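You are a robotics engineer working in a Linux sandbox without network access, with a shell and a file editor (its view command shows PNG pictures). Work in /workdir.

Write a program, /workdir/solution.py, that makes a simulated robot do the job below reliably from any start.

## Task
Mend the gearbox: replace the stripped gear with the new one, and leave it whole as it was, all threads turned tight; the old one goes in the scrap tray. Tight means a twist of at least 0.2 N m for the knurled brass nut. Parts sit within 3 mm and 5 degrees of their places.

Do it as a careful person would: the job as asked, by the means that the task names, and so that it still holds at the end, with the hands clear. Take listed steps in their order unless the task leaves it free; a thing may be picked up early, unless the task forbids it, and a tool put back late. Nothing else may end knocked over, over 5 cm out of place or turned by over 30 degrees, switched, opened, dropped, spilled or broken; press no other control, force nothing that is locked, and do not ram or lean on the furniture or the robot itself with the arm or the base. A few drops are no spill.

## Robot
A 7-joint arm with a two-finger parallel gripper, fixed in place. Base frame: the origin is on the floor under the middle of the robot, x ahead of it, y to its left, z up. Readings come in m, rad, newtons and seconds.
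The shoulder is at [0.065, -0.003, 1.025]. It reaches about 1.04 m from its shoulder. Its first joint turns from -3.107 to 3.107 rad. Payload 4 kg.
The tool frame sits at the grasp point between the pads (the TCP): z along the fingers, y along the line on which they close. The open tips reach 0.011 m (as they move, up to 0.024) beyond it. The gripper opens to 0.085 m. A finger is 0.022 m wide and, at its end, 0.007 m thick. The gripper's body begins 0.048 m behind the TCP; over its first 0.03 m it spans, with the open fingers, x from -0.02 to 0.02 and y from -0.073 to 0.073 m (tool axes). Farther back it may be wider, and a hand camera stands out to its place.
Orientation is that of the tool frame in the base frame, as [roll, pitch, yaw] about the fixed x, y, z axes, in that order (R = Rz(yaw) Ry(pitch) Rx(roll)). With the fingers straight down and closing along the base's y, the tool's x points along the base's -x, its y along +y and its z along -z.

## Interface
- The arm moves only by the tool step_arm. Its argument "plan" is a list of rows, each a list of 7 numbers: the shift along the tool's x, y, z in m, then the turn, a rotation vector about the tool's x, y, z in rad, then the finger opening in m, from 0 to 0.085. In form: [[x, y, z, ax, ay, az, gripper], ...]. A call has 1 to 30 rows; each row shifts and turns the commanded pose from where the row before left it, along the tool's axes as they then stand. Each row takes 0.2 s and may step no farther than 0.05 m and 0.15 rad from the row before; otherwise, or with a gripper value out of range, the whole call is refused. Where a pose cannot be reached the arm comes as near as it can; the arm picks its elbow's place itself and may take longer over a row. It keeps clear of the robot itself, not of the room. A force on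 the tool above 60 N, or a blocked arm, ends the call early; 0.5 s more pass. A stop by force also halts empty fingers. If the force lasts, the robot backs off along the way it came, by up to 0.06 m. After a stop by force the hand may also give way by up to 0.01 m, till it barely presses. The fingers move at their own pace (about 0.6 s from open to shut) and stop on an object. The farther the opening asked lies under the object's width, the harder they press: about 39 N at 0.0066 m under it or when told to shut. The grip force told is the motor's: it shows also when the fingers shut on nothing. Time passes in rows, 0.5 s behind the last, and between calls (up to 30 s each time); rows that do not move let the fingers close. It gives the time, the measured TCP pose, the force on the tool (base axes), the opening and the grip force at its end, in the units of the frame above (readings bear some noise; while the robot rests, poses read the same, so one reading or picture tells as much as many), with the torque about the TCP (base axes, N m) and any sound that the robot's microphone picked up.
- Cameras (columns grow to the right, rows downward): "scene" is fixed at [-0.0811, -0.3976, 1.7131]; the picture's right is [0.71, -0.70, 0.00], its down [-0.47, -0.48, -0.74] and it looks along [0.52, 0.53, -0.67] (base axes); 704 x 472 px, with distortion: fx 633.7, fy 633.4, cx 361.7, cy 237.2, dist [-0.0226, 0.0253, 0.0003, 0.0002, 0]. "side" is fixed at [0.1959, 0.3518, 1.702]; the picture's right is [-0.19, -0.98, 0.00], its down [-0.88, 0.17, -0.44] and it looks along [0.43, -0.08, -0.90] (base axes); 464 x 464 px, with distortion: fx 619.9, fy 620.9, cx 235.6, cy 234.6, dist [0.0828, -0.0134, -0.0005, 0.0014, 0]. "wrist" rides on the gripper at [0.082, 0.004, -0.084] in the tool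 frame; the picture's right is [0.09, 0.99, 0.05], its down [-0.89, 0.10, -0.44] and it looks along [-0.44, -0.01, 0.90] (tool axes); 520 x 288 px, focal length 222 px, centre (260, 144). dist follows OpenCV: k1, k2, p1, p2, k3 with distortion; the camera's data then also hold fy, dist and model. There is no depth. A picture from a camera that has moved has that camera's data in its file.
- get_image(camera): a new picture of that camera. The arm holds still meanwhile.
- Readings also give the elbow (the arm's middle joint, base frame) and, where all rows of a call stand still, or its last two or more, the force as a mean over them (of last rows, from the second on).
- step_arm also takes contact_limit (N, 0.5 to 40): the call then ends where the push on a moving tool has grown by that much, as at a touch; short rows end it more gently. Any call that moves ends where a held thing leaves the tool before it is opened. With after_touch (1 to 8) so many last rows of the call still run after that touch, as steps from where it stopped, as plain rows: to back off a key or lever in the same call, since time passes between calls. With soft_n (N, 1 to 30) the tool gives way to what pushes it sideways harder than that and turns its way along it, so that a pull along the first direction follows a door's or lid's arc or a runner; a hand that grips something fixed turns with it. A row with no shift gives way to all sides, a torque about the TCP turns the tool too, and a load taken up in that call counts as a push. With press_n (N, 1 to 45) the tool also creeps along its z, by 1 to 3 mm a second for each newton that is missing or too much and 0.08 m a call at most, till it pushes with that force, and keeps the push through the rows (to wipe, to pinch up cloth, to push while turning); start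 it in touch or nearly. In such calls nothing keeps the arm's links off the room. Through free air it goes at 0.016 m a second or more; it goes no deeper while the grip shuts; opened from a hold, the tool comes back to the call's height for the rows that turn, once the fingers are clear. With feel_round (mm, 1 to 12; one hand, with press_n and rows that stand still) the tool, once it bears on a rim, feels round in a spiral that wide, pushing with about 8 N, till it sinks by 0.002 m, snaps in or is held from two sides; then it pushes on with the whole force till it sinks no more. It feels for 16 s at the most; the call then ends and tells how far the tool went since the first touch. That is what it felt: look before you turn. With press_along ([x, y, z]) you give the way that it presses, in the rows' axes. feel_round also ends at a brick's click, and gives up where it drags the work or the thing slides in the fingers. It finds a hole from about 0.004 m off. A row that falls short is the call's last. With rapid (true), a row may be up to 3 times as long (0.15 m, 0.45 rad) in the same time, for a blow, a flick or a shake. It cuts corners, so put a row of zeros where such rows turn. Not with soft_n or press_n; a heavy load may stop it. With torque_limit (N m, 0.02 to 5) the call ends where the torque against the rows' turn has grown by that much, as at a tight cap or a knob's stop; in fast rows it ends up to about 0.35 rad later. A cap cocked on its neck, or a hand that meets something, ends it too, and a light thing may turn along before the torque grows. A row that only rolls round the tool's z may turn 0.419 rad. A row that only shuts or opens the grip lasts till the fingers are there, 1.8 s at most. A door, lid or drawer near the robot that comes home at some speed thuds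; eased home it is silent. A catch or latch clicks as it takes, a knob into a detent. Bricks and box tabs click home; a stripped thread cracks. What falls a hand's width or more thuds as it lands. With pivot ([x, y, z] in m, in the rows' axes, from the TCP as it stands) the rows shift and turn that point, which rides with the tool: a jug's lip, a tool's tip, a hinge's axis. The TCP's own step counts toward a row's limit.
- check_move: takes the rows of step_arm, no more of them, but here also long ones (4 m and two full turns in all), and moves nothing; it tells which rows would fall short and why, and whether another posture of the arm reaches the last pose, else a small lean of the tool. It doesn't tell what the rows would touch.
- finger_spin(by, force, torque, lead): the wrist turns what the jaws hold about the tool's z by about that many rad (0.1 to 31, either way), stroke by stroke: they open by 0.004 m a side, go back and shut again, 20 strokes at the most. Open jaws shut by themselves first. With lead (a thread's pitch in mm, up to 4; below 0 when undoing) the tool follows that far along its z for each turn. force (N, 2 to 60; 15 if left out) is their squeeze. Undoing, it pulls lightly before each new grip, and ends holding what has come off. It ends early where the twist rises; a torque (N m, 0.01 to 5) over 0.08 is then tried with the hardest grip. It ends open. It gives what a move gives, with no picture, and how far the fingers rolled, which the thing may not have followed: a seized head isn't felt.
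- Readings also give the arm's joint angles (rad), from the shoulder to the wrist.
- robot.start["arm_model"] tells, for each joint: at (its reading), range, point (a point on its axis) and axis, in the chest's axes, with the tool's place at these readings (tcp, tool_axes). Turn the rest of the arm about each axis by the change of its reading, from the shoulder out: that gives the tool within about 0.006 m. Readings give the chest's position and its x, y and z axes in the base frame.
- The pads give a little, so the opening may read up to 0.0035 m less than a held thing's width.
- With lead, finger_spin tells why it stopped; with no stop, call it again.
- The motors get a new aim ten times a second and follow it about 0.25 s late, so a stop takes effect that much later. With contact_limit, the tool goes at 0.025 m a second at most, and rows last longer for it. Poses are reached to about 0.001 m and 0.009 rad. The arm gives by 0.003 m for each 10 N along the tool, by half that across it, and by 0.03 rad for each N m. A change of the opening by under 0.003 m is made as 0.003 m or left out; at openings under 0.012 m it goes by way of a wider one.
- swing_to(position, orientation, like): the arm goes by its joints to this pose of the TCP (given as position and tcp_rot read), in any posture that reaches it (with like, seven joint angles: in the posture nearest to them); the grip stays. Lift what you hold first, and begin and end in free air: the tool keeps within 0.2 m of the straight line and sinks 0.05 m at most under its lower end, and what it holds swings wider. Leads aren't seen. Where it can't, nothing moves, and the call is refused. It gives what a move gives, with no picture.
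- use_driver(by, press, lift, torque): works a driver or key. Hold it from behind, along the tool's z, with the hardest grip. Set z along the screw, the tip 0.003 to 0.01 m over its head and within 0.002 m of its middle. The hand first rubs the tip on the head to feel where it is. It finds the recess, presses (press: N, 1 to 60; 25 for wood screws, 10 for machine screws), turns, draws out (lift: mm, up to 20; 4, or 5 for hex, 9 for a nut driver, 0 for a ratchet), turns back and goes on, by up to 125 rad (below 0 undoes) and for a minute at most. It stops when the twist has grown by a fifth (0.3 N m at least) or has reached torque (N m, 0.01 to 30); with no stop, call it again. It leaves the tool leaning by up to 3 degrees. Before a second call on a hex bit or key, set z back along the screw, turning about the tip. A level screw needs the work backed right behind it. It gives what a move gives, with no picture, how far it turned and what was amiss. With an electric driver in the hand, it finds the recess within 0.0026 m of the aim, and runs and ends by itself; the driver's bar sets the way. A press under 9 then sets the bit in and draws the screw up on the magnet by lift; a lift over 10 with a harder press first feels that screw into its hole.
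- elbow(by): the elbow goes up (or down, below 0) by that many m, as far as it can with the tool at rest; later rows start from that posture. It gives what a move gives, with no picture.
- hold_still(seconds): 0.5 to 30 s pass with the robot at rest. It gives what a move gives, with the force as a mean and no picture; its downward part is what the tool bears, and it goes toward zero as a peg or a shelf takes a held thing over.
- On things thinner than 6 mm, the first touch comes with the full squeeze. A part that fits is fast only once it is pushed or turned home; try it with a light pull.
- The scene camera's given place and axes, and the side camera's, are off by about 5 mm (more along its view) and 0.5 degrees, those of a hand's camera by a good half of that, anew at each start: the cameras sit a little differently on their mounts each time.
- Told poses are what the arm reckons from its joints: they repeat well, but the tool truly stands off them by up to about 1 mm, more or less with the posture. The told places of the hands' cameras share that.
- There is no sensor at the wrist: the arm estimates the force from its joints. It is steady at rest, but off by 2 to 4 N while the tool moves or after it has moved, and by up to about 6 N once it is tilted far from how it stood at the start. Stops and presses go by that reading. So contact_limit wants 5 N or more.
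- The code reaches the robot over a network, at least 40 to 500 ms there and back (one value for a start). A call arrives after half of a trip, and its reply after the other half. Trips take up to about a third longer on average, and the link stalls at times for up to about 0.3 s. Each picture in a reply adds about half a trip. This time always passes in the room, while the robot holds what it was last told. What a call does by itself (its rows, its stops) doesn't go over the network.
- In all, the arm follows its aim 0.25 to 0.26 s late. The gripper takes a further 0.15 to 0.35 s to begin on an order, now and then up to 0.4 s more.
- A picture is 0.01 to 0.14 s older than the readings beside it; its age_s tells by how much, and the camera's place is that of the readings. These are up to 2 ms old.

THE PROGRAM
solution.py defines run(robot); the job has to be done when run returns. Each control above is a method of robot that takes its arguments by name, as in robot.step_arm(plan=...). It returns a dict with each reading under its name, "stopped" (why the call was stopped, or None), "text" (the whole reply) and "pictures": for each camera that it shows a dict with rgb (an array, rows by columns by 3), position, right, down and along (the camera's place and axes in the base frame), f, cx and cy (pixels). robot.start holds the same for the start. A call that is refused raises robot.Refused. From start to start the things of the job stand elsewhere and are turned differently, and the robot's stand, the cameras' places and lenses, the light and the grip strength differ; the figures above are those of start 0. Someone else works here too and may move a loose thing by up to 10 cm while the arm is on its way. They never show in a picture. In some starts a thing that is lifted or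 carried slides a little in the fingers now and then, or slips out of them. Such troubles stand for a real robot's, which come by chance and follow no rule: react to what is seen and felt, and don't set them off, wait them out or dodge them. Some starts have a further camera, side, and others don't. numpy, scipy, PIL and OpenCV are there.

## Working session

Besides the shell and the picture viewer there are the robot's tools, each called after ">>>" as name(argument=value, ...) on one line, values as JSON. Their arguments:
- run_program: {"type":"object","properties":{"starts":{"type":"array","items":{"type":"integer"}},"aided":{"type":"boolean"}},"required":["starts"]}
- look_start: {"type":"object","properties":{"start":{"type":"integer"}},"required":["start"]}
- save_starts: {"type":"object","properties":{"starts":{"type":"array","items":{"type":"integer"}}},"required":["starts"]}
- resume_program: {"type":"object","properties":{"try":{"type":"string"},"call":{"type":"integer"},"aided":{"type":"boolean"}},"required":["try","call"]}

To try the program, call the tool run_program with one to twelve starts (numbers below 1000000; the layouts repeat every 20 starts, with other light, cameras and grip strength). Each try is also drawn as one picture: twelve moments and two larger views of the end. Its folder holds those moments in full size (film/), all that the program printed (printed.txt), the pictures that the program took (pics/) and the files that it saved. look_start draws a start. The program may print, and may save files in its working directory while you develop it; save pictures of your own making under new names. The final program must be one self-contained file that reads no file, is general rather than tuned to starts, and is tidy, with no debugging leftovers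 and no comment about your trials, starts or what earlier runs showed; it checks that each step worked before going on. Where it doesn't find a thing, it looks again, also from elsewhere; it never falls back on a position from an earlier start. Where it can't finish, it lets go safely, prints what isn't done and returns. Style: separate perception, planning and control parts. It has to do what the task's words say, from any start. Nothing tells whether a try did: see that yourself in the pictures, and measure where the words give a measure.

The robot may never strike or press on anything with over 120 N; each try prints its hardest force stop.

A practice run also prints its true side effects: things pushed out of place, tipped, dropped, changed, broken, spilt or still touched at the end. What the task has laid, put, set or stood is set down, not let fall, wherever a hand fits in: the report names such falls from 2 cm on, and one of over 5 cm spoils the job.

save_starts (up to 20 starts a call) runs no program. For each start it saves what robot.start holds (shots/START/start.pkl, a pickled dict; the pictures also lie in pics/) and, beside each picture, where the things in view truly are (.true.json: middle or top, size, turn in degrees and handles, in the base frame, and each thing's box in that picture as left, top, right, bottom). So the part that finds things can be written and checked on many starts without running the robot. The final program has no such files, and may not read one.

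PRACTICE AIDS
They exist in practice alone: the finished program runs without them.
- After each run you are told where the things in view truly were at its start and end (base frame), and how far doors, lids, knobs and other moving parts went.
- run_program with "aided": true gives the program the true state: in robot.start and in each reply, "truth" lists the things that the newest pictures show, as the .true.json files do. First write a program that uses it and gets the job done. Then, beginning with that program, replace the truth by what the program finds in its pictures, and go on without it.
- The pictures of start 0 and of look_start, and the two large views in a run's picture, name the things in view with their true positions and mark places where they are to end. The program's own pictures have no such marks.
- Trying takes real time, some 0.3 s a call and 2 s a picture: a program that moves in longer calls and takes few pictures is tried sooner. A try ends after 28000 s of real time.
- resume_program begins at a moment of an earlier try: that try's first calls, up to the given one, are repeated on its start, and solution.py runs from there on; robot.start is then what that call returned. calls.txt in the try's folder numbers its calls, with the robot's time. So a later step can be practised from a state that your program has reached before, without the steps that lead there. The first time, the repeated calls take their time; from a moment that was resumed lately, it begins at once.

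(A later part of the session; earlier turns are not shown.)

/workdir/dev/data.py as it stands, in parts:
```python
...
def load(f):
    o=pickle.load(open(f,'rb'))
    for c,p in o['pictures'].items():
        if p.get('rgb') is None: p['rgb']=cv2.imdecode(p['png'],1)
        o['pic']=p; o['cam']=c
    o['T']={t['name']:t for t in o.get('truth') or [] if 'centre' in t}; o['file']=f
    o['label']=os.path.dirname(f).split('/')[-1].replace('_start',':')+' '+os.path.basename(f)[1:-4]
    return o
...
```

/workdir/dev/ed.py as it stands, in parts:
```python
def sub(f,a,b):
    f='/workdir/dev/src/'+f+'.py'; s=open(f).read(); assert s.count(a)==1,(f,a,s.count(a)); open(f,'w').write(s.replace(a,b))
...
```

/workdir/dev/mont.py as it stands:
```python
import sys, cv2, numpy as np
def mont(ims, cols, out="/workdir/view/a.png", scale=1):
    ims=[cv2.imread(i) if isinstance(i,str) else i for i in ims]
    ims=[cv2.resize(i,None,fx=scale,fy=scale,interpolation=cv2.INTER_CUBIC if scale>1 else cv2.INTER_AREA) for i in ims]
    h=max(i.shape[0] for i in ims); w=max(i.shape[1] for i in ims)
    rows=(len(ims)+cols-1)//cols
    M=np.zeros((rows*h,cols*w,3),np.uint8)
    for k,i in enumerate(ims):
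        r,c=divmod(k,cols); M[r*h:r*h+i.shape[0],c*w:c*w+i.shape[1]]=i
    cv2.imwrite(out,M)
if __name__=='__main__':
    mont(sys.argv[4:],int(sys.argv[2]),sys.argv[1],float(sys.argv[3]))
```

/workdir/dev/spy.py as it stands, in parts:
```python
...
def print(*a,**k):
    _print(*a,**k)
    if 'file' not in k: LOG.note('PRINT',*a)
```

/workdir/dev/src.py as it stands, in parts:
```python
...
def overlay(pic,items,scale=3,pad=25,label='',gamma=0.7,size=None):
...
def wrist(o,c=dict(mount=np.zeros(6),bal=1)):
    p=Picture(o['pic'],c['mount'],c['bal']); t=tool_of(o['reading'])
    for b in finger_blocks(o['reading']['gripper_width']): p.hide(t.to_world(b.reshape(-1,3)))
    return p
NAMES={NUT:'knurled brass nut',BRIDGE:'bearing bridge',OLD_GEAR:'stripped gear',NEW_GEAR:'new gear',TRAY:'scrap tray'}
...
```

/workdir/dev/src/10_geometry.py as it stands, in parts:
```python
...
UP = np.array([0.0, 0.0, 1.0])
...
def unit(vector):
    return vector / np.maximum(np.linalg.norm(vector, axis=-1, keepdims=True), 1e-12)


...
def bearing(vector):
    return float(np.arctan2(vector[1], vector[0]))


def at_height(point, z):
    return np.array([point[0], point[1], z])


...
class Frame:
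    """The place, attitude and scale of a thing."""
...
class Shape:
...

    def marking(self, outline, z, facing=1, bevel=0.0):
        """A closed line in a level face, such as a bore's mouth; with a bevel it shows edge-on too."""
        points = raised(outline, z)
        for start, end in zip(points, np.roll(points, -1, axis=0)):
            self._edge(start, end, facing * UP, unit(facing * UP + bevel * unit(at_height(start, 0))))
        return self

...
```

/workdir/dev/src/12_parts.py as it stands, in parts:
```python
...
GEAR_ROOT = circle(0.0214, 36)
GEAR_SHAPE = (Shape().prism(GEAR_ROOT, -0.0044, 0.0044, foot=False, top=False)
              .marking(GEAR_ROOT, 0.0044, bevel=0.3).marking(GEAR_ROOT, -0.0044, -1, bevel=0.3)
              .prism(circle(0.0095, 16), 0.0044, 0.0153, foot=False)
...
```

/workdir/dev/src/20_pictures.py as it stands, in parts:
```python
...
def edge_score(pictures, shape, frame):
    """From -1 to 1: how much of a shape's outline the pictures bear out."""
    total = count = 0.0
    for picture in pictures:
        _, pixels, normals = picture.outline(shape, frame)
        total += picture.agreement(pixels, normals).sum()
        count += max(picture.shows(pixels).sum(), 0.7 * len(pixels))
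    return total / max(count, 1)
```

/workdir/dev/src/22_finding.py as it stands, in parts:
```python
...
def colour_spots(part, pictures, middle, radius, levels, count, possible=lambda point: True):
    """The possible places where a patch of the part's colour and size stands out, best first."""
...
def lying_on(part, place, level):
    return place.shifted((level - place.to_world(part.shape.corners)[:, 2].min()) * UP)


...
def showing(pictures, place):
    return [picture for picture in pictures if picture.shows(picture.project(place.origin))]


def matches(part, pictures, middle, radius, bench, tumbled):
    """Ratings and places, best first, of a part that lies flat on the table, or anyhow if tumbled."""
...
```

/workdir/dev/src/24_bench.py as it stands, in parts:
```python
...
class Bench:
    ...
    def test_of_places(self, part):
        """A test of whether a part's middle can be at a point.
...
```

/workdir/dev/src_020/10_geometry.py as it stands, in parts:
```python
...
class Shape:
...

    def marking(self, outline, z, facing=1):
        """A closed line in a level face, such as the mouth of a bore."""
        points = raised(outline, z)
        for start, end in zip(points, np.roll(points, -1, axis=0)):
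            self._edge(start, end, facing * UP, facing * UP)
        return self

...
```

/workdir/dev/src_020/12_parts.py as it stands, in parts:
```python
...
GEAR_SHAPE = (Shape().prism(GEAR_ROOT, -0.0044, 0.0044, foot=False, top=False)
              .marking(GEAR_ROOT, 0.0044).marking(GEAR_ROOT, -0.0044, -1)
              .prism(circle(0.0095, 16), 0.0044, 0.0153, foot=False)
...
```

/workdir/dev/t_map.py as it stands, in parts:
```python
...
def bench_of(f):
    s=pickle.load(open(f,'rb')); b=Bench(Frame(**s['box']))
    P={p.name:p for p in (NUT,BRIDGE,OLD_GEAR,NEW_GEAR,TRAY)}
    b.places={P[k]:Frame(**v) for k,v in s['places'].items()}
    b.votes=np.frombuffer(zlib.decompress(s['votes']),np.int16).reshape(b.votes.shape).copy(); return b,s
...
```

```bash
cd /workdir && cat dev/src/50_job.py
```

```text
# ======================================================================================
# The job
# ======================================================================================

ATTEMPTS = 12
# Where the gearbox is pictured from to calibrate the camera: along, across, above, and the turn.
CALIBRATION_VIEWS = ((0.03, -0.04, 0.11, 0), (0, 0.025, 0.06, 0.85), (0, -0.025, 0.06, -1.7),
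                     (0, 0, 0.06, 0))
# The points of the bench that are pictured for its map: along, across, and the camera's turn.
SURVEY_VIEWS = ((0.1, 0.04, 0), (0.28, 0.04, 0), (0.28, -0.12, 0), (0.06, -0.15, 0), (-0.08, -0.1, 0),
                (-0.17, -0.08, -1.57), (-0.14, 0.08, -1.57), (0.02, 0.1, -1.57), (0.2, 0.12, -1.57))
# Where a thing shows in close pictures, as slopes from the camera's axis: right and down.
CLOSE_VIEWS = ((-0.15, -0.3), (0.4, -0.05), (-0.2, 0.1))


class Mender:
    """Looks, plans and moves in turn, and checks what came of each step."""

    def __init__(self, robot):
        self.camera = WristCamera(robot)
        self.linkage = Linkage(robot.start, self.camera.on_tool)
        self.arm = Arm(robot, self.linkage)
        self.planner = Planner(self.linkage, self.camera.on_tool)
        self.overview_height = self.linkage.shoulder[2] + 0.04
        self.bench = None
        self.tumbled = set()  # parts that may lie any way up
        self.missed_at = []  # a part that is found again at such a point is just hard to make out
        self.nut_tight = False

    # ---- looking ----

    def picture(self):
        return self.camera.picture(self.arm.width)

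    def search_for_gearbox(self):
        """Picture one stretch of the bench after another, from three places, until the gearbox shows."""
        shoulder = self.linkage.shoulder
        levels = shoulder[2] + np.arange(-0.4, -0.1, 0.012)
        for radius, middle in ((0.58, 0.27), (0.5, 0.32), (0.62, 0.2), (0.58, -0.27), (0.58, -0.8)):
            pictures = []
            for azimuth in middle + np.array([-0.17, 0, 0.17]):
                station = at_height(shoulder + radius * heading(azimuth), self.overview_height)
                self.arm.swing(Frame(station, attitude(azimuth - np.pi)))
                pictures.append(self.picture())
            gearbox = find_gearbox(pictures, shoulder + radius * heading(middle), 0.4, levels)
            if gearbox is not None:
                return gearbox
        raise Unfinished("the gearbox is nowhere to be seen")

    def measure_gearbox(self):
        """Find the gearbox, and calibrate the camera on it by close pictures and a touch."""
        arm, rough = self.arm, self.search_for_gearbox()
        self.linkage.gearbox = rough
        yaw = self.planner.work_yaw(rough)
        over = Frame(rough.origin, turn(yaw * UP))
        stations = [self.linkage.pulled_in(Frame(over.to_world(offset), attitude(yaw + roll)))
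                    for *offset, roll in CALIBRATION_VIEWS]
        arm.cross(self.linkage.pulled_in(stations[0].raised_to(self.overview_height)))
        pictures = []
        for station in stations:
            arm.cross(station)
            pictures.append(self.picture())
        rough = find_gearbox(pictures, rough.origin, 0.12,
                             rough.origin[2] + np.arange(-0.03, 0.03, 0.005)) or rough

        above = Frame(rough.origin + 0.055 * UP, attitude(yaw))
        arm.opening = 0.0
        arm.move(above, step=0.002)
        if arm.move(above.shifted(-0.03 * UP), step=0.002, contact_limit=TOUCH):
            raise Unfinished("there is no nut where the pictures show it")
        nut_top = arm.pose.origin[2] - tip_reach(0)
        arm.move(above)

        gearbox, self.camera.mount, score = fit_gearbox(pictures, rough, nut_top)
        if score < FOUND:
            raise Unfinished("the gearbox can't be made out from close by")
        self.camera.balance = colour_balance(pictures, gearbox)
        self.bench, self.linkage.gearbox = Bench(gearbox), gearbox

    def survey(self, spread=1.0):
        """Pictures of the bench round the gearbox, from high above."""
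        yaw = self.planner.work_yaw(self.bench.gearbox)
        ground = Frame(at_height(self.bench.gearbox.origin, self.bench.table), turn(yaw * UP), spread)
        self.rise(self.overview_height)
        self.arm.opening = WIDE_OPEN
        pictures = []
        for along, across, roll in SURVEY_VIEWS:
            point = ground.to_world([along, across, 0])
            self.arm.cross(self.planner.viewpoint(point, self.overview_height, yaw + roll))
            pictures.append(self.picture())
        return pictures

    def look_at(self, point, distance, count):
        """Pictures of a point from different sides, as near as the room allows."""
        room, yaw = Room(self.bench), self.planner.work_yaw(self.bench.gearbox)
        pictures = []
        for right, down in CLOSE_VIEWS[:count]:
            pose = self.planner.viewpoint(point, point[2] + distance, yaw, right, down)
            while pose.origin[2] < min(self.planner.clear_height(room, [pose], WIDE_OPEN),
                                       self.overview_height):
                pose = self.planner.viewpoint(point, pose.origin[2] + 0.015, yaw, right, down)
            self.travel(pose, WIDE_OPEN)
            pictures.append(self.picture())
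        return pictures

    def take_stock(self):
        """Map the bench, and make sure that the new gear and the tray are there."""
        bench, pictures = self.bench, self.survey()
        for part in (TRAY, NEW_GEAR):
            place = locate(part, pictures, bench.gearbox.origin, 0.45, bench)
            if place is not None:
                bench.places[part] = place
        for picture in pictures:
            bench.note(picture)
        for part in (TRAY, NEW_GEAR):
            if part not in bench.places:
                self.find(part)

    def leads(self, part):
        """Where a part may be: at its last place, or else where ever wider looks suggest."""
        bench = self.bench
        if part in bench.places:
            yield bench.places[part].origin
            for distance in (0.19, 0.13):
                middle = bench.places[part].origin
                yield from worth_a_look(part, self.look_at(middle, distance, 3), middle, 0.2, bench)
        for spread in (0.85, 1.5):
            yield from worth_a_look(part, self.survey(spread), bench.gearbox.origin, 0.45, bench)

    def find(self, part):
        """See from close by where a part is now."""
        bench, fallen = self.bench, part in self.tumbled
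        for lead in self.leads(part):
            for _ in range(3):
                pictures = self.look_at(lead, 0.12 if part is TRAY else 0.08, 3 if fallen else 2)
                place = on_stud(part, pictures, bench.gearbox) if bench.may_be_on_stud(part) else None
                place = place or locate(part, pictures, lead, 0.13, bench, fallen)
                if place is None:
                    break
                bench.update(part, place, pictures)
                if apart(place.origin, lead) < 0.04:
                    return
                lead = place.origin
            fallen = True
        raise Unfinished(f"the {part.name} is nowhere to be seen")

    def track(self, part):
        """Take a last look at a part under the hand, to see that it is still there, and just where."""
        known = self.bench.places[part]
        place = tracked(part, self.picture(), known)
        if place is None and all(apart(known.origin, point) > 0.004 for point in self.missed_at):
            self.missed_at.append(known.origin)
            raise Mishap(f"the {part.name} seems to have been moved")
        self.bench.places[part] = place or known

    def shift_of_load(self):
        """How far along the pads the held part lies from where it should, or None if it is not seen."""
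        picture, grasp = self.picture(), self.arm.grasp
        tool = self.camera.tool_in(picture)
        return shift_in_hand(grasp.part, picture, tool, tool.carrying(grasp.place))

    # ---- moving things ----

    def rise(self, height):
        if height > self.arm.aim.origin[2] + 0.001:
            self.arm.move(self.linkage.pulled_in(self.arm.aim.raised_to(height)), step=0.025)

    def travel(self, goal, opening=None):
        """Go up, across and down to a pose; empty fingers take the given opening on the way."""
        arm = self.arm
        room = Room(self.bench, arm.grasp and arm.grasp.part)
        width = opening or arm.width
        way = map(self.linkage.pulled_in, self.linkage.between(arm.aim, goal, step=0.015, roll=0.15))
        height = min(max(self.planner.clear_height(room, [arm.aim], arm.width, arm.grasp),
                         self.planner.clear_height(room, way, width, arm.grasp)), self.overview_height)
        self.rise(height)
        if opening not in (None, arm.opening):
            arm.set_fingers(opening)
        arm.cross(self.linkage.pulled_in(goal.raised_to(height)))
        if height > goal.origin[2]:
            clear = min(self.planner.clear_height(room, [goal], arm.width, arm.grasp), height)
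            arm.move(self.linkage.pulled_in(goal.raised_to(clear)), step=0.02)
            if clear > goal.origin[2] and not arm.feel_to(goal):
                raise Mishap("the hand met something on its way down")

    def take(self, part):
        """Grip a part and lift it free."""
        arm, bench = self.arm, self.bench
        pose, grasp = self.planner.grasp(bench, Room(bench, part), part)
        if pose is None:
            raise Mishap(f"the hand can't get at the {part.name}")
        self.travel(pose.shifted(HOVER * UP), grasp.loose)
        mounted = bench.is_on_stud(part)
        if not mounted:
            self.track(part)
            pose = grasp.pose_for(bench.places[part])
        self.planner.doubted.append(pose)
        arm.feel_to(pose)
        if arm.pose.origin[2] > pose.origin[2] + 0.003:
            raise Mishap(f"the fingers can't get down round the {part.name}")

        # Closing pads centre the part between them.
        offset = arm.pose.to_local(bench.places[part].origin) * [1, 0, 1]
        grasp = replace(grasp, place=replace(grasp.place, origin=offset))
        if part is NUT and mounted and bench.rise_over_seat(NUT) < THREAD_TOP + 0.002:
            self.nut_tight = False
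            arm.unscrew(grasp)
        else:
            arm.close_on(grasp)
            arm.grasp = replace(grasp, place=grasp.place.shifted([self.shift_of_load() or 0, 0, 0]))
        self.planner.doubted.pop()
        self.lift_free()

    def lift_free(self):
        """Draw the held part up off the stud or the bench; let go of it if it is stuck."""
        arm, bench, part = self.arm, self.bench, self.arm.grasp.part
        bench.places[part] = arm.pose.carrying(arm.grasp.place)
        depth = bench.entry_height(part) - bench.rise_over_seat(part) if bench.is_on_stud(part) else 0
        if not arm.feel_to(arm.aim.shifted((max(depth, 0) + 0.008) * UP), force=25):
            self.release()
            raise Mishap(f"the {part.name} is stuck")

    def release(self):
        """Open the fingers and lift them off the part."""
        arm, part = self.arm, self.arm.grasp.part
        place = self.bench.places[part] = arm.pose.carrying(arm.grasp.place)
        if place.tilt > 0.2:
            self.tumbled.add(part)
        else:
            self.tumbled.discard(part)
        arm.let_go()
        arm.move(arm.aim.shifted(HOVER * UP), step=0.008)

    def lower_to(self, pose):
        """Lower the held part until it bears. Returns whether that was about where it should."""
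        self.arm.move(pose.shifted(-0.008 * UP), step=0.002, contact_limit=TOUCH)
        return self.arm.pose.origin[2] < pose.origin[2] + 0.008

    def park(self):
        """Lay the held part on the mat, as upright as the grasp allows."""
        arm, bench, grasp = self.arm, self.bench, self.arm.grasp
        for _ in range(3):
            pose = self.planner.parking(bench, Room(bench, grasp.part), grasp, arm.yaw)
            if pose is None:
                break
            self.travel(pose.shifted(0.016 * UP))
            if self.lower_to(pose):
                self.release()
                return
            bench.note_obstacle(grasp.part, arm.pose.carrying(grasp.place))
        raise Unfinished(f"there is no room to lay down the {grasp.part.name}")

    def scrap(self):
        """Lay the held gear in the tray."""
        arm, bench = self.arm, self.bench
        pose = self.planner.scrapping(bench, Room(bench, OLD_GEAR), arm.grasp, arm.yaw)
        if pose is None:
            raise Mishap("the hand can't get at the tray")
        self.travel(pose.shifted(0.03 * UP))
        self.track(TRAY)
        if not self.lower_to(pose):
            raise Mishap("the gear met something above the tray's floor")
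        self.release()

    def thread_on(self, rest=0.0):
        """Lower the held part over the stud, to a height above its seat."""
        arm, bench, part = self.arm, self.bench, self.arm.grasp.part
        if arm.grasp.slant > 0.06:
            raise Mishap(f"the {part.name} has to be gripped anew, squarely")
        pose = self.planner.seating(bench, Room(bench, part), arm.grasp)
        if pose is None:
            raise Mishap(f"the {part.name} can't be fitted as it is held")
        self.travel(pose.shifted((bench.entry_height(part) + 0.012) * UP))
        shift = self.shift_of_load()
        if shift is None or abs(shift) > 0.0012:
            raise Mishap(f"the {part.name} has slid in the fingers")
        bottom = pose.origin[2] + rest
        for twist in (0.05, -0.1, 0.17, -0.24, None):
            arm.feel_to(replace(arm.aim, origin=at_height(arm.aim.origin, bottom - 0.005)), force=8)
            short = arm.pose.origin[2] - bottom
            if short < 0.0035:
                return
            if twist and part is NEW_GEAR and short < 0.012:  # its teeth stand on the others'
                arm.press_and_turn(twist, force=10)
            elif twist:
                arm.feel_round()
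        raise Mishap(f"the {part.name} doesn't go down over the stud")

    def fit(self):
        self.thread_on()
        self.release()

    def screw_on(self):
        arm, bench = self.arm, self.bench
        self.thread_on(rest=THREAD_TOP)
        if not (arm.start_thread() or arm.start_thread()):
            raise Mishap("the nut's thread doesn't catch")
        bench.places[NUT] = seat_of(NUT, bench.gearbox)
        self.nut_tight = arm.tighten()

    def free_hand(self):
        """After a mishap: lay down what is still held. Returns whether it was dropped instead."""
        arm = self.arm
        for _ in range(3):
            if arm.holding:
                with suppress(Mishap):
                    self.lift_free()
                    self.park()
        if arm.holding:
            raise Unfinished(f"the {arm.grasp.part.name} can't be laid down")
        if arm.grasp is None:
            return False
        part, held = arm.grasp.part, arm.pose.carrying(arm.grasp.place)
        self.release()
        ground = Room(self.bench, part).known[0][self.bench.cells(held.origin)]
        self.bench.places[part] = lying_on(part, held, ground)
        self.tumbled.add(part)
        return True

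    def bring(self, part, deliver, arrived, look_first=True):
        """Take a part and deliver it, until it is seen to have arrived."""
        dropped = False
        for attempt in range(ATTEMPTS):
            try:
                if part is OLD_GEAR:
                    self.find(TRAY)
                if attempt or look_first:
                    self.find(part)
                    if arrived(part) and (self.bench.is_parked(part) or not dropped):
                        return
                dropped = False
                self.take(part)
                deliver()
            except Mishap as mishap:
                print(f"Trying again: {mishap}.")
                dropped = self.free_hand()
        raise Unfinished(f"the {part.name} didn't get there in {ATTEMPTS} attempts")

    def withdraw(self):
        """Set down whatever is still held, and take the hand clear."""
        arm = self.arm
        with suppress(Mishap, Unfinished):
            self.free_hand()
        with suppress(Mishap):
            if arm.holding:
                arm.feel_to(replace(arm.aim, origin=at_height(arm.aim.origin, self.bench.table)))
                self.release()
        arm.grasp = None
        with suppress(Mishap):
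            self.rise(self.overview_height)

    # ---- the steps ----

    def open_up(self):
        for part in (NUT, BRIDGE):
            self.bring(part, self.park, self.bench.is_parked, look_first=False)

    def scrap_old_gear(self):
        self.bring(OLD_GEAR, self.scrap, self.bench.is_in_tray,
                   look_first=not self.bench.is_seated(OLD_GEAR))

    def fit_new_gear(self):
        self.bring(NEW_GEAR, self.fit, self.bench.is_seated)

    def fit_bridge(self):
        self.bring(BRIDGE, self.fit, self.bench.is_seated)

    def fit_nut(self):
        self.bring(NUT, self.screw_on, lambda nut: self.nut_tight and self.bench.is_seated(nut))


def run(robot):
    mender = Mender(robot)
    steps = [("find the gearbox", mender.measure_gearbox),
             ("find the new gear and the tray", mender.take_stock),
             ("take off the nut and the bridge", mender.open_up),
             ("put the stripped gear in the tray", mender.scrap_old_gear),
             ("fit the new gear", mender.fit_new_gear),
             ("put the bridge back", mender.fit_bridge),
             ("screw the nut tight", mender.fit_nut),
             ("see that the stripped gear is still in the tray", mender.scrap_old_gear)]
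    try:
        while steps:
            steps[0][1]()
            steps.pop(0)
        print("Done: the gearbox is mended and the stripped gear lies in the tray.")
    except (Mishap, Unfinished) as trouble:
        print(f"Stopped, as {trouble}. Not done: {'; '.join(name for name, _ in steps)}.")
    finally:
        mender.withdraw()
```

```bash
cd /workdir && cat dev/t_tumble.py dev/spy.py dev/debug.py dev/x_drop.py dev/ed.py dev/lg.sh; cat dev/show.py dev/pz.py
```

```text
import sys; sys.path.insert(0,'/workdir/dev')
from t_map import *
import re
from multiprocessing import Pool
P={p.name:p for p in NAMES}; jobs=[]
for run in sorted(glob.glob('/workdir/runs/'+sys.argv[1])):
    S=sorted(glob.glob(run+'/state*.pkl')); L=open(run+'/log.txt').read().split('\n'); pics=[]; fresh=True
    for l in L:
        if ' PIC ' in l:
            if not fresh or not('look_at' in l or 'survey' in l): pics=[]
            fresh='look_at' in l or 'survey' in l; pics.append(int(l.split()[2])); call=int(l.split()[0])
        elif l.startswith('  #'): fresh=False
        m=re.match(r"  # best_match (.*?) \{'tumbled': True\}",l)
        st=[s for s in S if m and int(s[-7:-4])<call]
        if m and st: jobs.append((run,st[-1],m.group(1),list(pics)))
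def job(j):
    run,sf,name,pics=j; b,st=bench_of(sf); part=P[name]
    O=[load(glob.glob(run+'/p%03d_*'%k)[0]) for k in pics]; V=[wrist(o,st) for o in O]
    T=[o['T'][NAMES[part]] for o in O if NAMES[part] in o['T']]
    if len(V)>3: mid,rad=b.gearbox.origin,0.5
    else:
        d=V[0].axes@[-0.15,-0.3,1]; mid,rad=V[0].eye+d*(b.table+0.01-V[0].eye[2])/d[2],0.16
    t=time.process_time(); f=best_match(part,V,mid,rad,b,False); s,p=best_match(part,V,mid,rad,b,True); t=time.process_time()-t
    def d(p):
        if p is None: return 'none'
        c=p.to_world([0,0,(part.shape.corners[:,2].min()+part.shape.corners[:,2].max())/2])
        return '%s t%3.0f'%('%4.0f'%(1e3*np.linalg.norm(c-T[-1]['centre'])) if T else (c*1e3).round(),np.degrees(p.tilt))
    return '%s %d+%d %s true t%s | F %.2f %s | T %.2f %s %.0fs'%(run[14:].replace('_start',':'),pics[0],len(pics),name[:4],T[-1]['tilt'] if T else '-',f[0],d(f[1]),s,d(p),t)
if len(sys.argv)>2: jobs=[j for j in jobs if re.search(sys.argv[2],'%s %d+ %s'%(j[0][14:].replace('_start',':'),j[3][0],j[2]))]
with Pool(2) as pool: print('\n'.join(pool.map(job,jobs,1)))


def _d(f):
    if f is None: return None
    if isinstance(f,list): return _d(f[0]) if f and isinstance(f[0],tuple) else [_d(v) for v in f]
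    if isinstance(f,tuple): return tuple(_d(v) for v in f)
    if isinstance(f,Frame): return '[%.1f %.1f %.1f y%.0f t%.0f]'%(*(f.origin*1e3),np.degrees(f.yaw),np.degrees(f.tilt))
    if isinstance(f,Grasp): return 'G'+_d(f.place)
    if isinstance(f,(float,np.floating)): return round(float(f),4)
    if isinstance(f,np.ndarray): return np.round(f*1e3,1).tolist()
    return f
def _spy(owner,name):
    get,put=(owner.__getitem__,owner.__setitem__) if isinstance(owner,dict) else (lambda n:getattr(owner,n),lambda n,v:setattr(owner,n,v))
    f=get(name)
    def spy(*a,**k):
        t=_time.process_time(); r=f(*a,**k)
        LOG.note({'matches':'best_match'}.get(name,name),*[v.name for v in a if isinstance(v,Part)],k or ({'tumbled':a[-1]} if name=='matches' else ''),_d(r),'%.1fs'%(_time.process_time()-t)); return r
    put(name,spy)
for _n in('matches','worth_a_look','on_stud','tracked','shift_in_hand','find_gearbox'): _spy(globals(),_n)
for _n in('grasp','parking','scrapping','seating'): _spy(Planner,_n)
_spy(Arm,'start_thread')
_bring=Mender.bring
def _save(m,name):
    b=m.bench; _pickle.dump(dict(mount=m.camera.mount,bal=m.camera.balance,box=vars(b.gearbox),places={p.name:vars(f) for p,f in b.places.items()},votes=__import__('zlib').compress(b.votes.tobytes(),1),call=LOG.k),open(name,'wb'))
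def bring(self,part,*a,**k):
    LOG.note('=== BRING',part.name,a[0].__name__); _save(self,'state%03d.pkl'%LOG.k); _bring(self,part,*a,**k)
Mender.bring=bring
_print=print
def print(*a,**k):
    _print(*a,**k)
    if 'file' not in k: LOG.note('PRINT',*a)


import pickle as _pickle, sys as _sys, time as _time
class _Log:
    def __init__(s, robot):
        s.r=robot; s.start=robot.start; s.Refused=robot.Refused; s.n=0; s.k=0; s.last=robot.start; s.f=open('log.txt','w'); s.tag=None
        _pickle.dump(robot.start,open('start.pkl','wb'))
    def note(s,*a):
        print('  #',*a,file=s.f); s.f.flush()
    def __getattr__(s,name):
        def call(**kw):
            if s.k>900: raise SystemExit("call cap")
            try: o=getattr(s.r,name)(**kw)
            except s.Refused as e:
                s.k+=1; print(s.k,name,'REFUSED',e,file=s.f); s.f.flush(); raise
            s.k+=1
            fr=_sys._getframe(1); st=[]
            while fr and fr.f_code.co_name not in('run',): st+=[fr.f_code.co_name]*(fr.f_code.co_name not in('picture','spy','move','_dmove')); fr=fr.f_back
            if name=='get_image':
                tag=s.tag or (st[0] if st else 'x'); s.tag=None
                d=dict(o,reading={k:v for k,v in s.last.items() if k not in('pictures','truth')},stack=st,call=s.k)
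                d['pictures']={c:dict(p,rgb=None,png=cv2.imencode('.png',p['rgb'])[1]) for c,p in o['pictures'].items()}
                _pickle.dump(d,open(f'p{s.n:03d}_{tag}.pkl','wb'))
                tr=' '.join(f"{t['name'].split()[0]}{t['centre']}y{t['yaw']:.0f}t{t['tilt']}" for t in o.get('truth') or [] if 'centre' in t and t['name'] in('new gear','bearing bridge','knurled brass nut','stripped gear') and np.linalg.norm(np.array(t['centre'])-s.last['position'])<0.06)
                print(s.k,'PIC',s.n,tag,kw['camera'],tr,file=s.f); s.n+=1
            elif 'position' in o:
                s.last=o
                ex={k:v for k,v in o.items() if k not in ('stopped','text','time_s','position','tcp_rot','wrist_force','moment','gripper_width','grip_force','joint angles','elbow','chest position','chest axes','truth','pictures','arm_model','mean force') and not k.startswith('joints allow') and not k.startswith('stopped')}
                stop=(o['stopped'] or '').replace("the force on the tool changed by as much as was asked; the commanded pose now lies on the row's line, as far along as the tool got",'TOUCH')
                print(s.k,o['time_s'],name if name!='step_arm' else '','<'.join(st[1:3]),{k:(round(v,3) if isinstance(v,float) else v) for k,v in kw.items() if k not in('plan','position','orientation','like')} or '',o['position'],o['tcp_rot'],'F',o['wrist_force'],'M',o['moment'][2],'w',o['gripper_width'],o['grip_force'],ex or '',stop,('q',o['joint angles']) if abs(o['joint angles'][2])>0.3 else '',file=s.f)
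            s.f.flush()
            return o
        return call
_run=run
def run(robot):
    global LOG
    LOG=_Log(robot); t=_time.time(); c=_time.process_time()
    _run(LOG)
    print('real %.0f cpu %.0f'%(_time.time()-t,_time.process_time()-c))

_move=Arm.move
def _dmove(self,goal,*a,**k):
    if not hasattr(self,'rng'):
        self.rng=np.random.default_rng(int(abs(np.sum(self.robot.start['pictures']['wrist']['rgb'],dtype=np.int64)))); self.drops=0
    st=[]; fr=_sys._getframe(1)
    while fr: st.append(fr.f_code.co_name); fr=fr.f_back
    far=np.linalg.norm(goal.origin-self.aim.origin)>0.02
    p=0 if self.grasp is None or not far or self.drops>=3 or self.grasp.slant>0.3 else 0.33 if st[0]=='cross' else 0.12 if st[0] in('rise','travel') else 0
    if self.rng.random()<p:
        self.drops+=1; u=self.rng.random()
        if st[0]=='cross': u=u**2 if 'thread_on' not in st else 1-u**2
        way=self.aim.way_to(goal,0.002,0.02); _move(self,way[int(u*len(way))],*a,**k)
        LOG.note('FORCED DROP',self.grasp.part.name,st[:4])
        self._call(self.robot.step_arm,plan=[[0,0,0,0,0,0,round(self.width+0.012,4)]])
        self._call(self.robot.step_arm,plan=[[0,0,0,0,0,0,round(self.opening,4)]])
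        self._check_grasp()
    return _move(self,goal,*a,**k)
Arm.move=_dmove
def sub(f,a,b):
    f='/workdir/dev/src/'+f+'.py'; s=open(f).read(); assert s.count(a)==1,(f,a,s.count(a)); open(f,'w').write(s.replace(a,b))
def span(f,a,b,new):
    f='/workdir/dev/src/'+f+'.py'; s=open(f).read(); i=s.index(a); j=s.index(b,i); open(f,'w').write(s[:i]+new+s[j:])
#!/bin/sh
# lg.sh run pattern before after
grep -B$3 -A$4 -- "$2" /workdir/runs/$1/log.txt | grep -v "swing<cross  .*[0-9]  $\|set_fingers<travel" | sed "s/{'contact_limit': \([0-9]*\)}/c\1/; s/{'tumbled': \(.\)[a-z]*}/\1/; s/ M -\?[0-9.]* w/ w/; s/stopped in row [0-9]*: //; s/, /,/g" | cut -c1-${5:-190}
import sys,glob,pickle,cv2,os
sys.path.insert(0,'/workdir/dev')
from mont import mont
from data import load
cols,scale=int(sys.argv[1]),float(sys.argv[2])
crop=os.environ.get('CROP'); gam=float(os.environ.get('GAMMA',1))
ims=[]
for spec in sys.argv[3:]:
    run,n=spec.split(':')
    for f in sorted(glob.glob(f'/workdir/runs/{run}/p*_{n}.pkl')+glob.glob(f'/workdir/runs/{run}/p{n}_*.pkl')):
        o=load(f); im=o['pic']['rgb'][...,::-1].copy()
        if crop:
            x0,y0,x1,y1=map(int,crop.split(',')); im=im[y0:y1,x0:x1]
        im=(255*(im/255.)**gam).astype('uint8')
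        im=cv2.resize(im,None,fx=scale,fy=scale,interpolation=cv2.INTER_CUBIC if scale>=1 else cv2.INTER_AREA)
        cv2.putText(im,o['label'],(4,16),0,0.5,(0,255,255),1); ims.append(im)
mont(ims,cols,'/workdir/view/a.png')
# pz.py cols size part RUN:first-last ... : crops round a part's true place
import sys; sys.path.insert(0,'/workdir/dev')
from src import *
cols,size,part=int(sys.argv[1]),int(sys.argv[2]),None; ims=[]
for spec in sys.argv[3:]:
    if ':' not in spec: part=globals()[spec]; continue
    run,r=spec.split(':'); c=None
    for k in eval('['+','.join('*range(%s,%s+1)'%(x.split('-')[0],x.split('-')[-1]) for x in r.split(','))+']'):
        o=load(glob.glob('/workdir/runs/%s/p%03d_*'%(run,k))[0]); p=wrist(o); t=o['T'].get(NAMES[part])
        if t: c=np.array(t['centre'])
        if c is None: continue
        px=p.project(c); h=1.9*part.half[0]*222/((c-p.eye)@p.axes[:,2])+8; s=size/2/h
        im=cv2.warpAffine(o['pic']['rgb'],np.array([[s,0,-(px[0]-h)*s],[0,s,-(px[1]-h)*s]]),(size,size),flags=cv2.INTER_CUBIC)
        im=(255*(im/255.)**0.75).astype(np.uint8)[...,::-1].copy(); cv2.putText(im,o['label'][4:15]+(' t%s'%t['tilt'] if t else ''),(3,12),0,0.4,(0,255,255),1); ims.append(im)
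mont(ims,cols)
```

```bash
cd /workdir && cat dev/src.py dev/t_map.py dev/data.py | head -90; grep -n best_match dev/*.py
```

```text
import glob,sys,os
if os.path.exists("/workdir/view/a.png"): os.remove("/workdir/view/a.png")
sys.path.insert(0,'/workdir/dev')
for _f in sorted(glob.glob('/workdir/dev/src/*.py')): exec(compile(open(_f).read(),_f,'exec'))
from data import load,files
from mont import mont
np.set_printoptions(precision=2,suppress=True,linewidth=220)
def overlay(pic,items,scale=3,pad=25,label='',gamma=0.7,size=None):
    px=np.vstack([pic.outline(s,f)[1] for s,f in items])
    c=(px.min(0)+px.max(0))/2; h=(px.max(0)-px.min(0))/2+pad
    if size: scale=size/(2*h.max()); h=np.array([h.max()]*2)
    M=np.array([[scale,0,-(c[0]-h[0])*scale],[0,scale,-(c[1]-h[1])*scale]])
    im=cv2.warpAffine(pic.rgb,M,(int(2*h[0]*scale),int(2*h[1]*scale)),flags=cv2.INTER_CUBIC)
    im=(255*(np.clip(im,0,255)/255)**gamma).astype(np.uint8)[...,::-1].copy()
    for p in px[pic.shows(px)]: cv2.circle(im,tuple(np.round((p-c+h)*scale*16).astype(int)),12,(0,255,0),-1,cv2.LINE_AA,4)
    cv2.putText(im,label,(3,12),0,0.4,(0,255,255),1)
    return im
import pickle,time,types
def cal(): return pickle.load(open('/workdir/dev/cal.pkl','rb'))
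def tool_of(r): return Frame(np.array(r['position']),Rotation.from_euler('xyz',r['tcp_rot']).as_matrix())
def wrist(o,c=dict(mount=np.zeros(6),bal=1)):
    p=Picture(o['pic'],c['mount'],c['bal']); t=tool_of(o['reading'])
    for b in finger_blocks(o['reading']['gripper_width']): p.hide(t.to_world(b.reshape(-1,3)))
    return p
NAMES={NUT:'knurled brass nut',BRIDGE:'bearing bridge',OLD_GEAR:'stripped gear',NEW_GEAR:'new gear',TRAY:'scrap tray'}
def best_match(*a,**k): return matches(*a,**k)[0]
import sys; sys.path.insert(0,'/workdir/dev')
from src import *
import pickle, zlib, glob
def bench_of(f):
    s=pickle.load(open(f,'rb')); b=Bench(Frame(**s['box']))
    P={p.name:p for p in (NUT,BRIDGE,OLD_GEAR,NEW_GEAR,TRAY)}
    b.places={P[k]:Frame(**v) for k,v in s['places'].items()}
    b.votes=np.frombuffer(zlib.decompress(s['votes']),np.int16).reshape(b.votes.shape).copy(); return b,s
def draw(b):
    o=b.other_heights()-b.table; k=b.known_heights(None)-b.table; m=b.bare_mat()
    im=cv2.applyColorMap(np.clip(np.sqrt(np.clip(o,0,1)/0.3)*255,0,255).astype(np.uint8),cv2.COLORMAP_HOT)[...,::-1].copy()
    im[m&(o<0.001)]=(0,90,0); im[k>0.001]=im[k>0.001]//2+(0,60,127)
    return np.ascontiguousarray(im[::-1,::-1][60:-60,60:-60])
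if __name__=='__main__':
    ims=[draw(bench_of(f)[0]) for a in sys.argv[2:] for f in sorted(glob.glob('/workdir/runs/'+a))]
    mont(ims,int(sys.argv[1]))
import pickle,glob,cv2,os,numpy as np
def load(f):
    o=pickle.load(open(f,'rb'))
    for c,p in o['pictures'].items():
        if p.get('rgb') is None: p['rgb']=cv2.imdecode(p['png'],1)
        o['pic']=p; o['cam']=c
    o['T']={t['name']:t for t in o.get('truth') or [] if 'centre' in t}; o['file']=f
    o['label']=os.path.dirname(f).split('/')[-1].replace('_start',':')+' '+os.path.basename(f)[1:-4]
    return o
def files(pattern,runs='0*'):
    return sorted(glob.glob(f'/workdir/runs/{runs}/p[0-9][0-9][0-9]_{pattern}.pkl'))
dev/spy.py:17:        LOG.note({'matches':'best_match'}.get(name,name),*[v.name for v in a if isinstance(v,Part)],k or ({'tumbled':a[-1]} if name=='matches' else ''),_d(r),'%.1fs'%(_time.process_time()-t)); return r
dev/src.py:26:def best_match(*a,**k): return matches(*a,**k)[0]
dev/t1.py:21:    sc,pl=best_match(TRAY,[wrist(load(files('survey',r)[1]),c)],c['S']+[0,-.1,0],0.4,c['S'][2]+TABLE_LEVEL*c['s'],1.0,False); t=c['T']['scrap tray']; out+=['%.2f e%.0f s%.2f;'%(sc,apart(pl.origin,t['centre'])*1e3,pl.scale*.096/t['size'][0])]
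dev/t_find.py:9:        sc,pl=best_match(part,ps[:2],np.array(t['centre'])+[.03,.02,0],0.14,table,c['s'],False); t1=time.time()
dev/t_find.py:10:        sc2,pl2=best_match(part,ps[:2],np.array(t['centre'])+[.03,.02,0],0.14,table,c['s'],True); t2=time.time()
dev/t_find2.py:6:        sc,pl=best_match(part,[p],c['S']+[0,-.1,0],0.4,table,c['s'],False); t=c['T'][NAMES[part]]
dev/t_find2.py:14:        sc,pl=best_match(TRAY,[wrist(load(files('tray',r)[0]),c)],tool.origin,0.15,table,c['s'],False); tr=tracked(TRAY,p,pl)
dev/t_find2.py:17:        o=load(f); sc,pl=best_match(OLD_GEAR,[wrist(o,c)],tool.origin,0.15,table+.004,c['s'],False); out+=['in %.2f e%.0f'%(sc,1e3*apart(pl.origin,tool.origin))]
dev/t_tumble.py:13:        m=re.match(r"  # best_match (.*?) \{'tumbled': True\}",l)
dev/t_tumble.py:23:    t=time.process_time(); f=best_match(part,V,mid,rad,b,False); s,p=best_match(part,V,mid,rad,b,True); t=time.process_time()-t
```

```bash
cd /workdir/dev && python3 - <<'E'
from ed import *
sub('10_geometry','''    def marking(self, outline, z, facing=1, bevel=0.0):
        """A closed line in a level face, such as a bore's mouth; with a bevel it shows edge-on too."""''','''    def marking(self, outline, z, facing=1):
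        """A closed line in a level face, such as a bore's mouth."""''')
sub('10_geometry','facing * UP, unit(facing * UP + bevel * unit(at_height(start, 0))))','facing * UP, facing * UP)')
sub('12_parts','.marking(GEAR_ROOT, 0.0044, bevel=0.3).marking(GEAR_ROOT, -0.0044, -1, bevel=0.3)','.marking(GEAR_ROOT, 0.0044).marking(GEAR_ROOT, -0.0044, -1)')
sub('20_pictures','0.7 * len(pixels))\n    return total / max(count, 1)','0.7 * len(pixels), 28)\n    return total / max(count, 1)')
E
cd .. && time timeout 560 python3 dev/t_tumble.py '020*' ':(61|22|65|60|67) '
```

```text
020:22 19+3 bear true t180 | F 0.81    1 t  0 | T 0.82    1 t  0 35s
020:22 22+3 bear true t180 | F 0.84    0 t  0 | T 0.88    1 t  2 33s
020:22 41+3 new  true t- | F 0.99 [445. 136. 754.] t180 | T 1.00 [445. 136. 754.] t179 11s
020:22 44+3 new  true t- | F 1.01 [444. 136. 754.] t180 | T 1.04 [444. 137. 754.] t179 12s
020:22 49+3 new  true t- | F 0.23 [533. -62. 754.] t180 | T 0.45 [468.  86. 769.] t 90 10s
020:22 52+3 new  true t- | F 0.21 [478.  95. 754.] t  0 | T 0.56 [468.  86. 769.] t 91 12s
020:22 55+3 new  true t- | F 0.15 [500. 169. 754.] t180 | T 0.45 [468.  86. 769.] t 90 10s
020:22 58+9 new  true t- | F 0.20 [ 879. -152.  754.] t180 | T 0.32 [1035. -210.  769.] t 89 12s
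020:22 67+9 new  true t- | F 0.16 [1023. -284.  754.] t  0 | T 0.41 [ 632. -293.  741.] t 80 15s
020:60 19+3 bear true t15 | F 0.42   15 t  0 | T 0.91    1 t 15 28s
020:60 22+3 bear true t15 | F 0.40   12 t  0 | T 0.86    1 t 15 28s
020:60 27+3 bear true t0 | F 0.90    1 t  0 | T 0.90    0 t  1 26s
020:60 46+3 new  true t24 | F 0.21   15 t  0 | T 0.62    1 t 25 11s
020:60 49+3 new  true t0 | F 0.37    1 t  0 | T 0.42   22 t  6 12s
020:60 52+3 new  true t0 | F 0.98    1 t  0 | T 0.98    1 t  2 12s
020:60 55+3 new  true t0 | F 1.04    1 t  0 | T 1.02    1 t  0 11s
020:61 28+3 stri true t90 | F 0.17   55 t180 | T 0.32  195 t137 12s
020:61 31+3 stri true t90 | F 0.16   57 t180 | T 0.52    1 t 89 15s
020:61 34+3 stri true t90 | F 0.15   49 t  0 | T 0.29   27 t 28 13s
020:61 37+9 stri true t90 | F 0.27  349 t  0 | T 0.42    2 t 90 27s
020:61 46+9 stri true t90 | F 0.18  331 t180 | T 0.45    2 t 90 22s
020:65 19+3 bear true t0 | F 0.91    2 t  0 | T 0.91    2 t  1 24s
020:65 37+3 bear true t0 | F 0.91    2 t  0 | T 0.91    1 t  1 27s
020:65 42+3 bear true t0 | F 0.93    2 t  0 | T 0.93    2 t  1 27s
020:65 45+3 bear true t0 | F 0.90    2 t  0 | T 0.91    2 t  2 23s
020:65 57+3 bras true t90 | F 0.16  164 t  0 | T 0.43  360 t141 14s
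020:65 60+3 bras true t90 | F 0.17  179 t  0 | T 0.41  361 t138 14s
020:65 63+3 bras true t90 | F 0.16  141 t  0 | T 0.40  152 t 67 18s
020:65 66+9 bras true t90 | F 0.26  458 t180 | T 0.61  156 t121 23s
020:65 75+9 bras true t90 | F 0.31    4 t  0 | T 0.53  163 t126 21s
020:65 84+3 bras true t90 | F 0.43    5 t  0 | T 0.47    8 t 35 14s
020:65 88+3 bras true t90 | F 0.51    5 t  0 | T 0.51    5 t 37 13s
020:65 92+3 bras true t90 | F 0.50    5 t  0 | T 0.49    9 t 40 13s
020:65 96+3 bras true t90 | F 0.47    5 t  0 | T 0.51    3 t 34 14s
020:65 100+3 bras true t90 | F 0.49    5 t  0 | T 0.49    3 t 35 11s
020:65 104+3 bras true t90 | F 0.46    5 t  0 | T 0.46    1 t 35 11s
020:65 108+3 bras true t90 | F 0.45    5 t  0 | T 0.53    8 t 35 11s
020:65 112+3 bras true t90 | F 0.47    5 t  0 | T 0.49    4 t 55 11s
020:65 116+3 bras true t90 | F 0.49    5 t  0 | T 0.46   10 t  8 12s
020:65 120+3 bras true t90 | F 0.47    5 t  0 | T 0.50    8 t 40 12s
020:65 124+3 bras true t90 | F 0.48    5 t  0 | T 0.50    6 t 37 12s
020:67 19+3 bear true t0 | F 0.72    1 t  0 | T 0.78    2 t  3 22s
020:67 36+2 new  true t0 | F 0.27  199 t180 | T 0.36  245 t 57 8s
020:67 48+3 bear true t0 | F 0.74    2 t  0 | T 0.79    2 t  1 25s
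020:67 60+3 bras true t40 | F 0.32    3 t  0 | T 0.62    2 t 40 11s
real	6m25.300s
user	12m38.329s
sys	0m5.304s
```

```bash
cd /workdir && python3 dev/pz.py 6 200 OLD_GEAR 020_start61:28-36 NEW_GEAR 020_start60:49-51 NUT 020_start65:84-86,88-90
```

```text
(no output)
```

View /workdir/view/a.png

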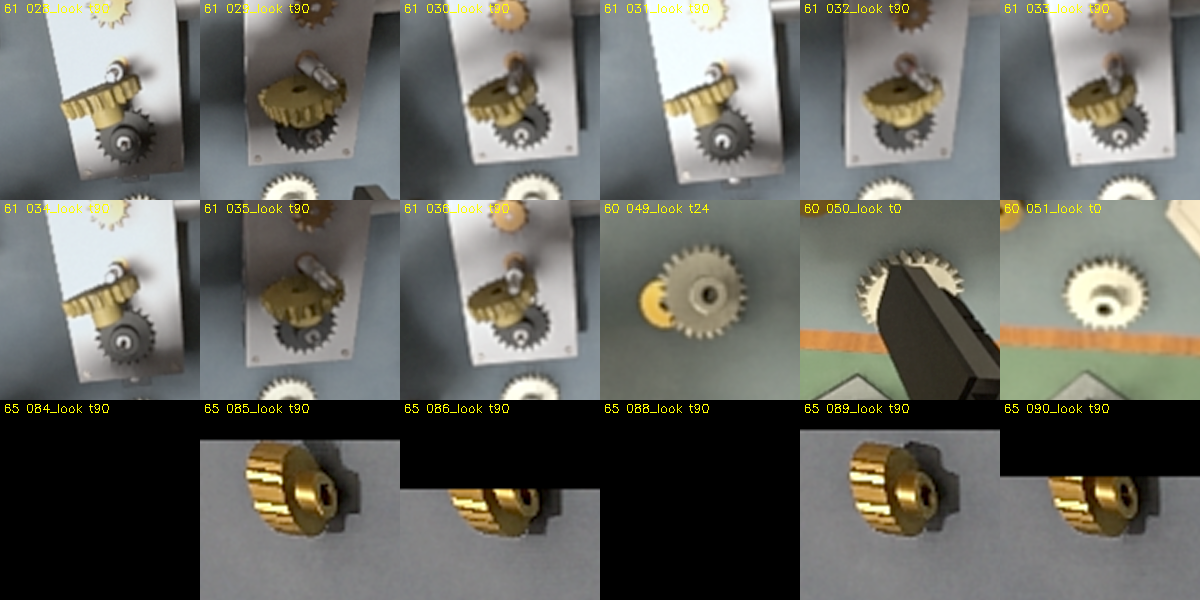

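```bash
cd /workdir && cat > dev/t_one.py <<'E'
import sys; sys.path.insert(0,'/workdir/dev')
from t_map import *
def setup(run,first,n):
    run='/workdir/runs/'+run
    O=[load(glob.glob(run+'/p%03d_*'%k)[0]) for k in range(first,first+n)]
    sf=[s for s in sorted(glob.glob(run+'/state*.pkl')) if int(s[-7:-4])<O[0]['call']][-1]
    b,st=bench_of(sf); V=[wrist(o,st) for o in O]
    if len(V)>3: mid,rad=b.gearbox.origin,0.45
    else:
        d=V[0].axes@[-0.15,-0.3,1]; mid,rad=V[0].eye+d*(b.table+0.01-V[0].eye[2])/d[2],0.16
    return b,V,mid,rad,O
def D(f): return '[%.1f %.1f %.1f a%.0f t%.0f]'%(*(f.origin*1e3),np.degrees(bearing(f.axes[:,2])),np.degrees(f.tilt))
if __name__=='__main__':
    part=globals()[sys.argv[1]]; ims=[]
    for spec in sys.argv[2:]:
        run,first,n=spec.split(':'); b,V,mid,rad,O=setup(run,int(first),int(n))
        T=[o['T'][NAMES[part]] for o in O if NAMES[part] in o['T']]; print(spec,'true',T and T[-1]['centre'],'table',b.table)
        rest=lying_on(part,Frame(mid),b.table).origin[2]
        print([D(s) for s in colour_spots(part,V,mid,rad,rest+np.arange(0,.075,.008),5,b.test_of_places(part))])
        M=matches(part,V,mid,rad,b,True)[:4]
        for s,p in M: print('  %.2f'%s,p and D(p), p and 'edge %.2f'%edge_score(showing(V,p),part.shape,p))
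        ims+=[overlay(v,[(part.shape,M[0][1])],size=200,label=spec) for v in showing(V,M[0][1])[:3]]
    mont(ims,6)
E
python3 dev/t_one.py OLD_GEAR 020_start61:28:3 020_start61:31:3 020_start61:34:3; cp view/a.png view/b.png;  python3 dev/t_one.py NUT 020_start65:66:9 020_start65:75:9 020_start65:57:3 020_start65:84:3
```

```text
020_start61:28:3 true [0.626, 0.245, 0.791] table 0.7330158342454907
['[625.5 238.1 769.4 a0 t0]', '[462.1 385.1 753.4 a0 t0]', '[780.6 205.5 761.4 a0 t0]', '[535.6 144.2 761.4 a0 t0]', '[466.2 360.6 761.4 a0 t0]']
  0.32 [476.0 370.1 761.5 a-5 t137] edge 0.32
  0.31 [620.6 249.7 789.5 a-155 t35] edge 0.31
  0.31 [623.3 238.4 778.3 a-92 t115] edge 0.31
  0.29 [623.2 238.3 779.1 a88 t67] edge 0.29
020_start61:31:3 true [0.626, 0.245, 0.791] table 0.7330158342454907
['[624.7 238.4 769.4 a0 t0]', '[779.9 205.7 761.4 a0 t0]', '[534.9 140.4 761.4 a0 t0]', '[461.4 373.1 753.4 a0 t0]', '[461.4 307.8 761.4 a0 t0]']
  0.52 [624.6 249.4 790.9 a-79 t89] edge 0.50
  0.32 [637.6 225.5 776.4 a-124 t29] edge 0.32
  0.31 [623.2 239.1 782.4 a90 t69] edge 0.31
  0.29 [631.8 241.2 781.1 a117 t67] edge 0.29
020_start61:34:3 true [0.626, 0.245, 0.791] table 0.7330158342454907
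['[625.7 238.1 769.4 a0 t0]', '[780.9 205.5 761.4 a0 t0]', '[462.4 401.5 761.4 a0 t0]', '[535.9 144.2 761.4 a0 t0]', '[462.4 315.7 761.4 a0 t0]']
  0.29 [636.8 224.5 773.8 a-120 t28] edge 0.29
  0.27 [615.4 236.9 758.7 a-53 t36] edge 0.27
  0.27 [614.5 229.2 773.0 a-35 t144] edge 0.27
  0.27 [462.2 301.4 742.7 a-4 t140] edge 0.27
020_start65:66:9 true [0.628, 0.317, 0.748] table 0.7367536181217915
['[525.0 429.4 746.6 a0 t0]', '[490.4 -134.8 746.6 a0 t0]', '[1058.1 169.8 746.6 a0 t0]', '[511.2 263.2 746.6 a0 t0]', '[518.1 -328.7 754.6 a0 t0]']
  0.61 [511.2 418.9 730.7 a-4 t121] edge 0.61
  0.60 [510.9 417.4 730.8 a-3 t121] edge 0.60
  0.59 [511.9 417.4 732.3 a177 t59] edge 0.59
  0.59 [513.2 422.9 733.5 a176 t59] edge 0.59
020_start65:75:9 true [0.628, 0.317, 0.748] table 0.7367536181217915
['[1040.8 214.8 746.6 a0 t0]', '[525.0 432.9 746.6 a0 t0]', '[628.9 315.2 746.6 a0 t0]', '[511.2 -314.8 746.6 a0 t0]', '[874.6 419.0 746.6 a0 t0]']
  0.61 [861.0 430.6 731.1 a-94 t123] edge 0.61
  0.58 [868.7 429.7 732.3 a-94 t125] edge 0.58
  0.56 [864.8 430.8 730.9 a86 t54] edge 0.56
  0.51 [512.7 427.0 730.1 a-8 t116] edge 0.44
020_start65:57:3 true [0.628, 0.317, 0.748] table 0.7367536181217915
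['[740.4 -23.8 762.6 a0 t0]', '[507.1 120.0 746.6 a0 t0]', '[511.2 174.1 746.6 a0 t0]', '[677.9 170.0 810.6 a0 t0]', '[507.1 -19.6 754.6 a0 t0]']
  0.43 [742.2 -22.7 747.9 a107 t141] edge 0.43
  0.37 [505.8 164.0 749.7 a179 t59] edge 0.37
  0.33 [495.5 -16.9 749.4 a175 t58] edge 0.33
  0.33 [501.0 -28.3 750.1 a-16 t133] edge 0.33
020_start65:84:3 true [0.628, 0.317, 0.748] table 0.7367536181217915
['[624.2 316.1 746.6 a0 t0]', '[688.8 105.7 802.6 a0 t0]', '[670.1 51.5 746.6 a0 t0]', '[684.7 91.1 786.6 a0 t0]', '[653.4 136.9 746.6 a0 t0]']
  0.47 [625.4 317.9 743.2 a-20 t35] edge 0.47
  0.46 [627.9 317.0 749.3 a-17 t53] edge 0.49
  0.45 [654.6 133.7 763.2 a178 t67] edge 0.45
  0.44 [626.1 318.7 738.1 a-100 t7] edge 0.44
```

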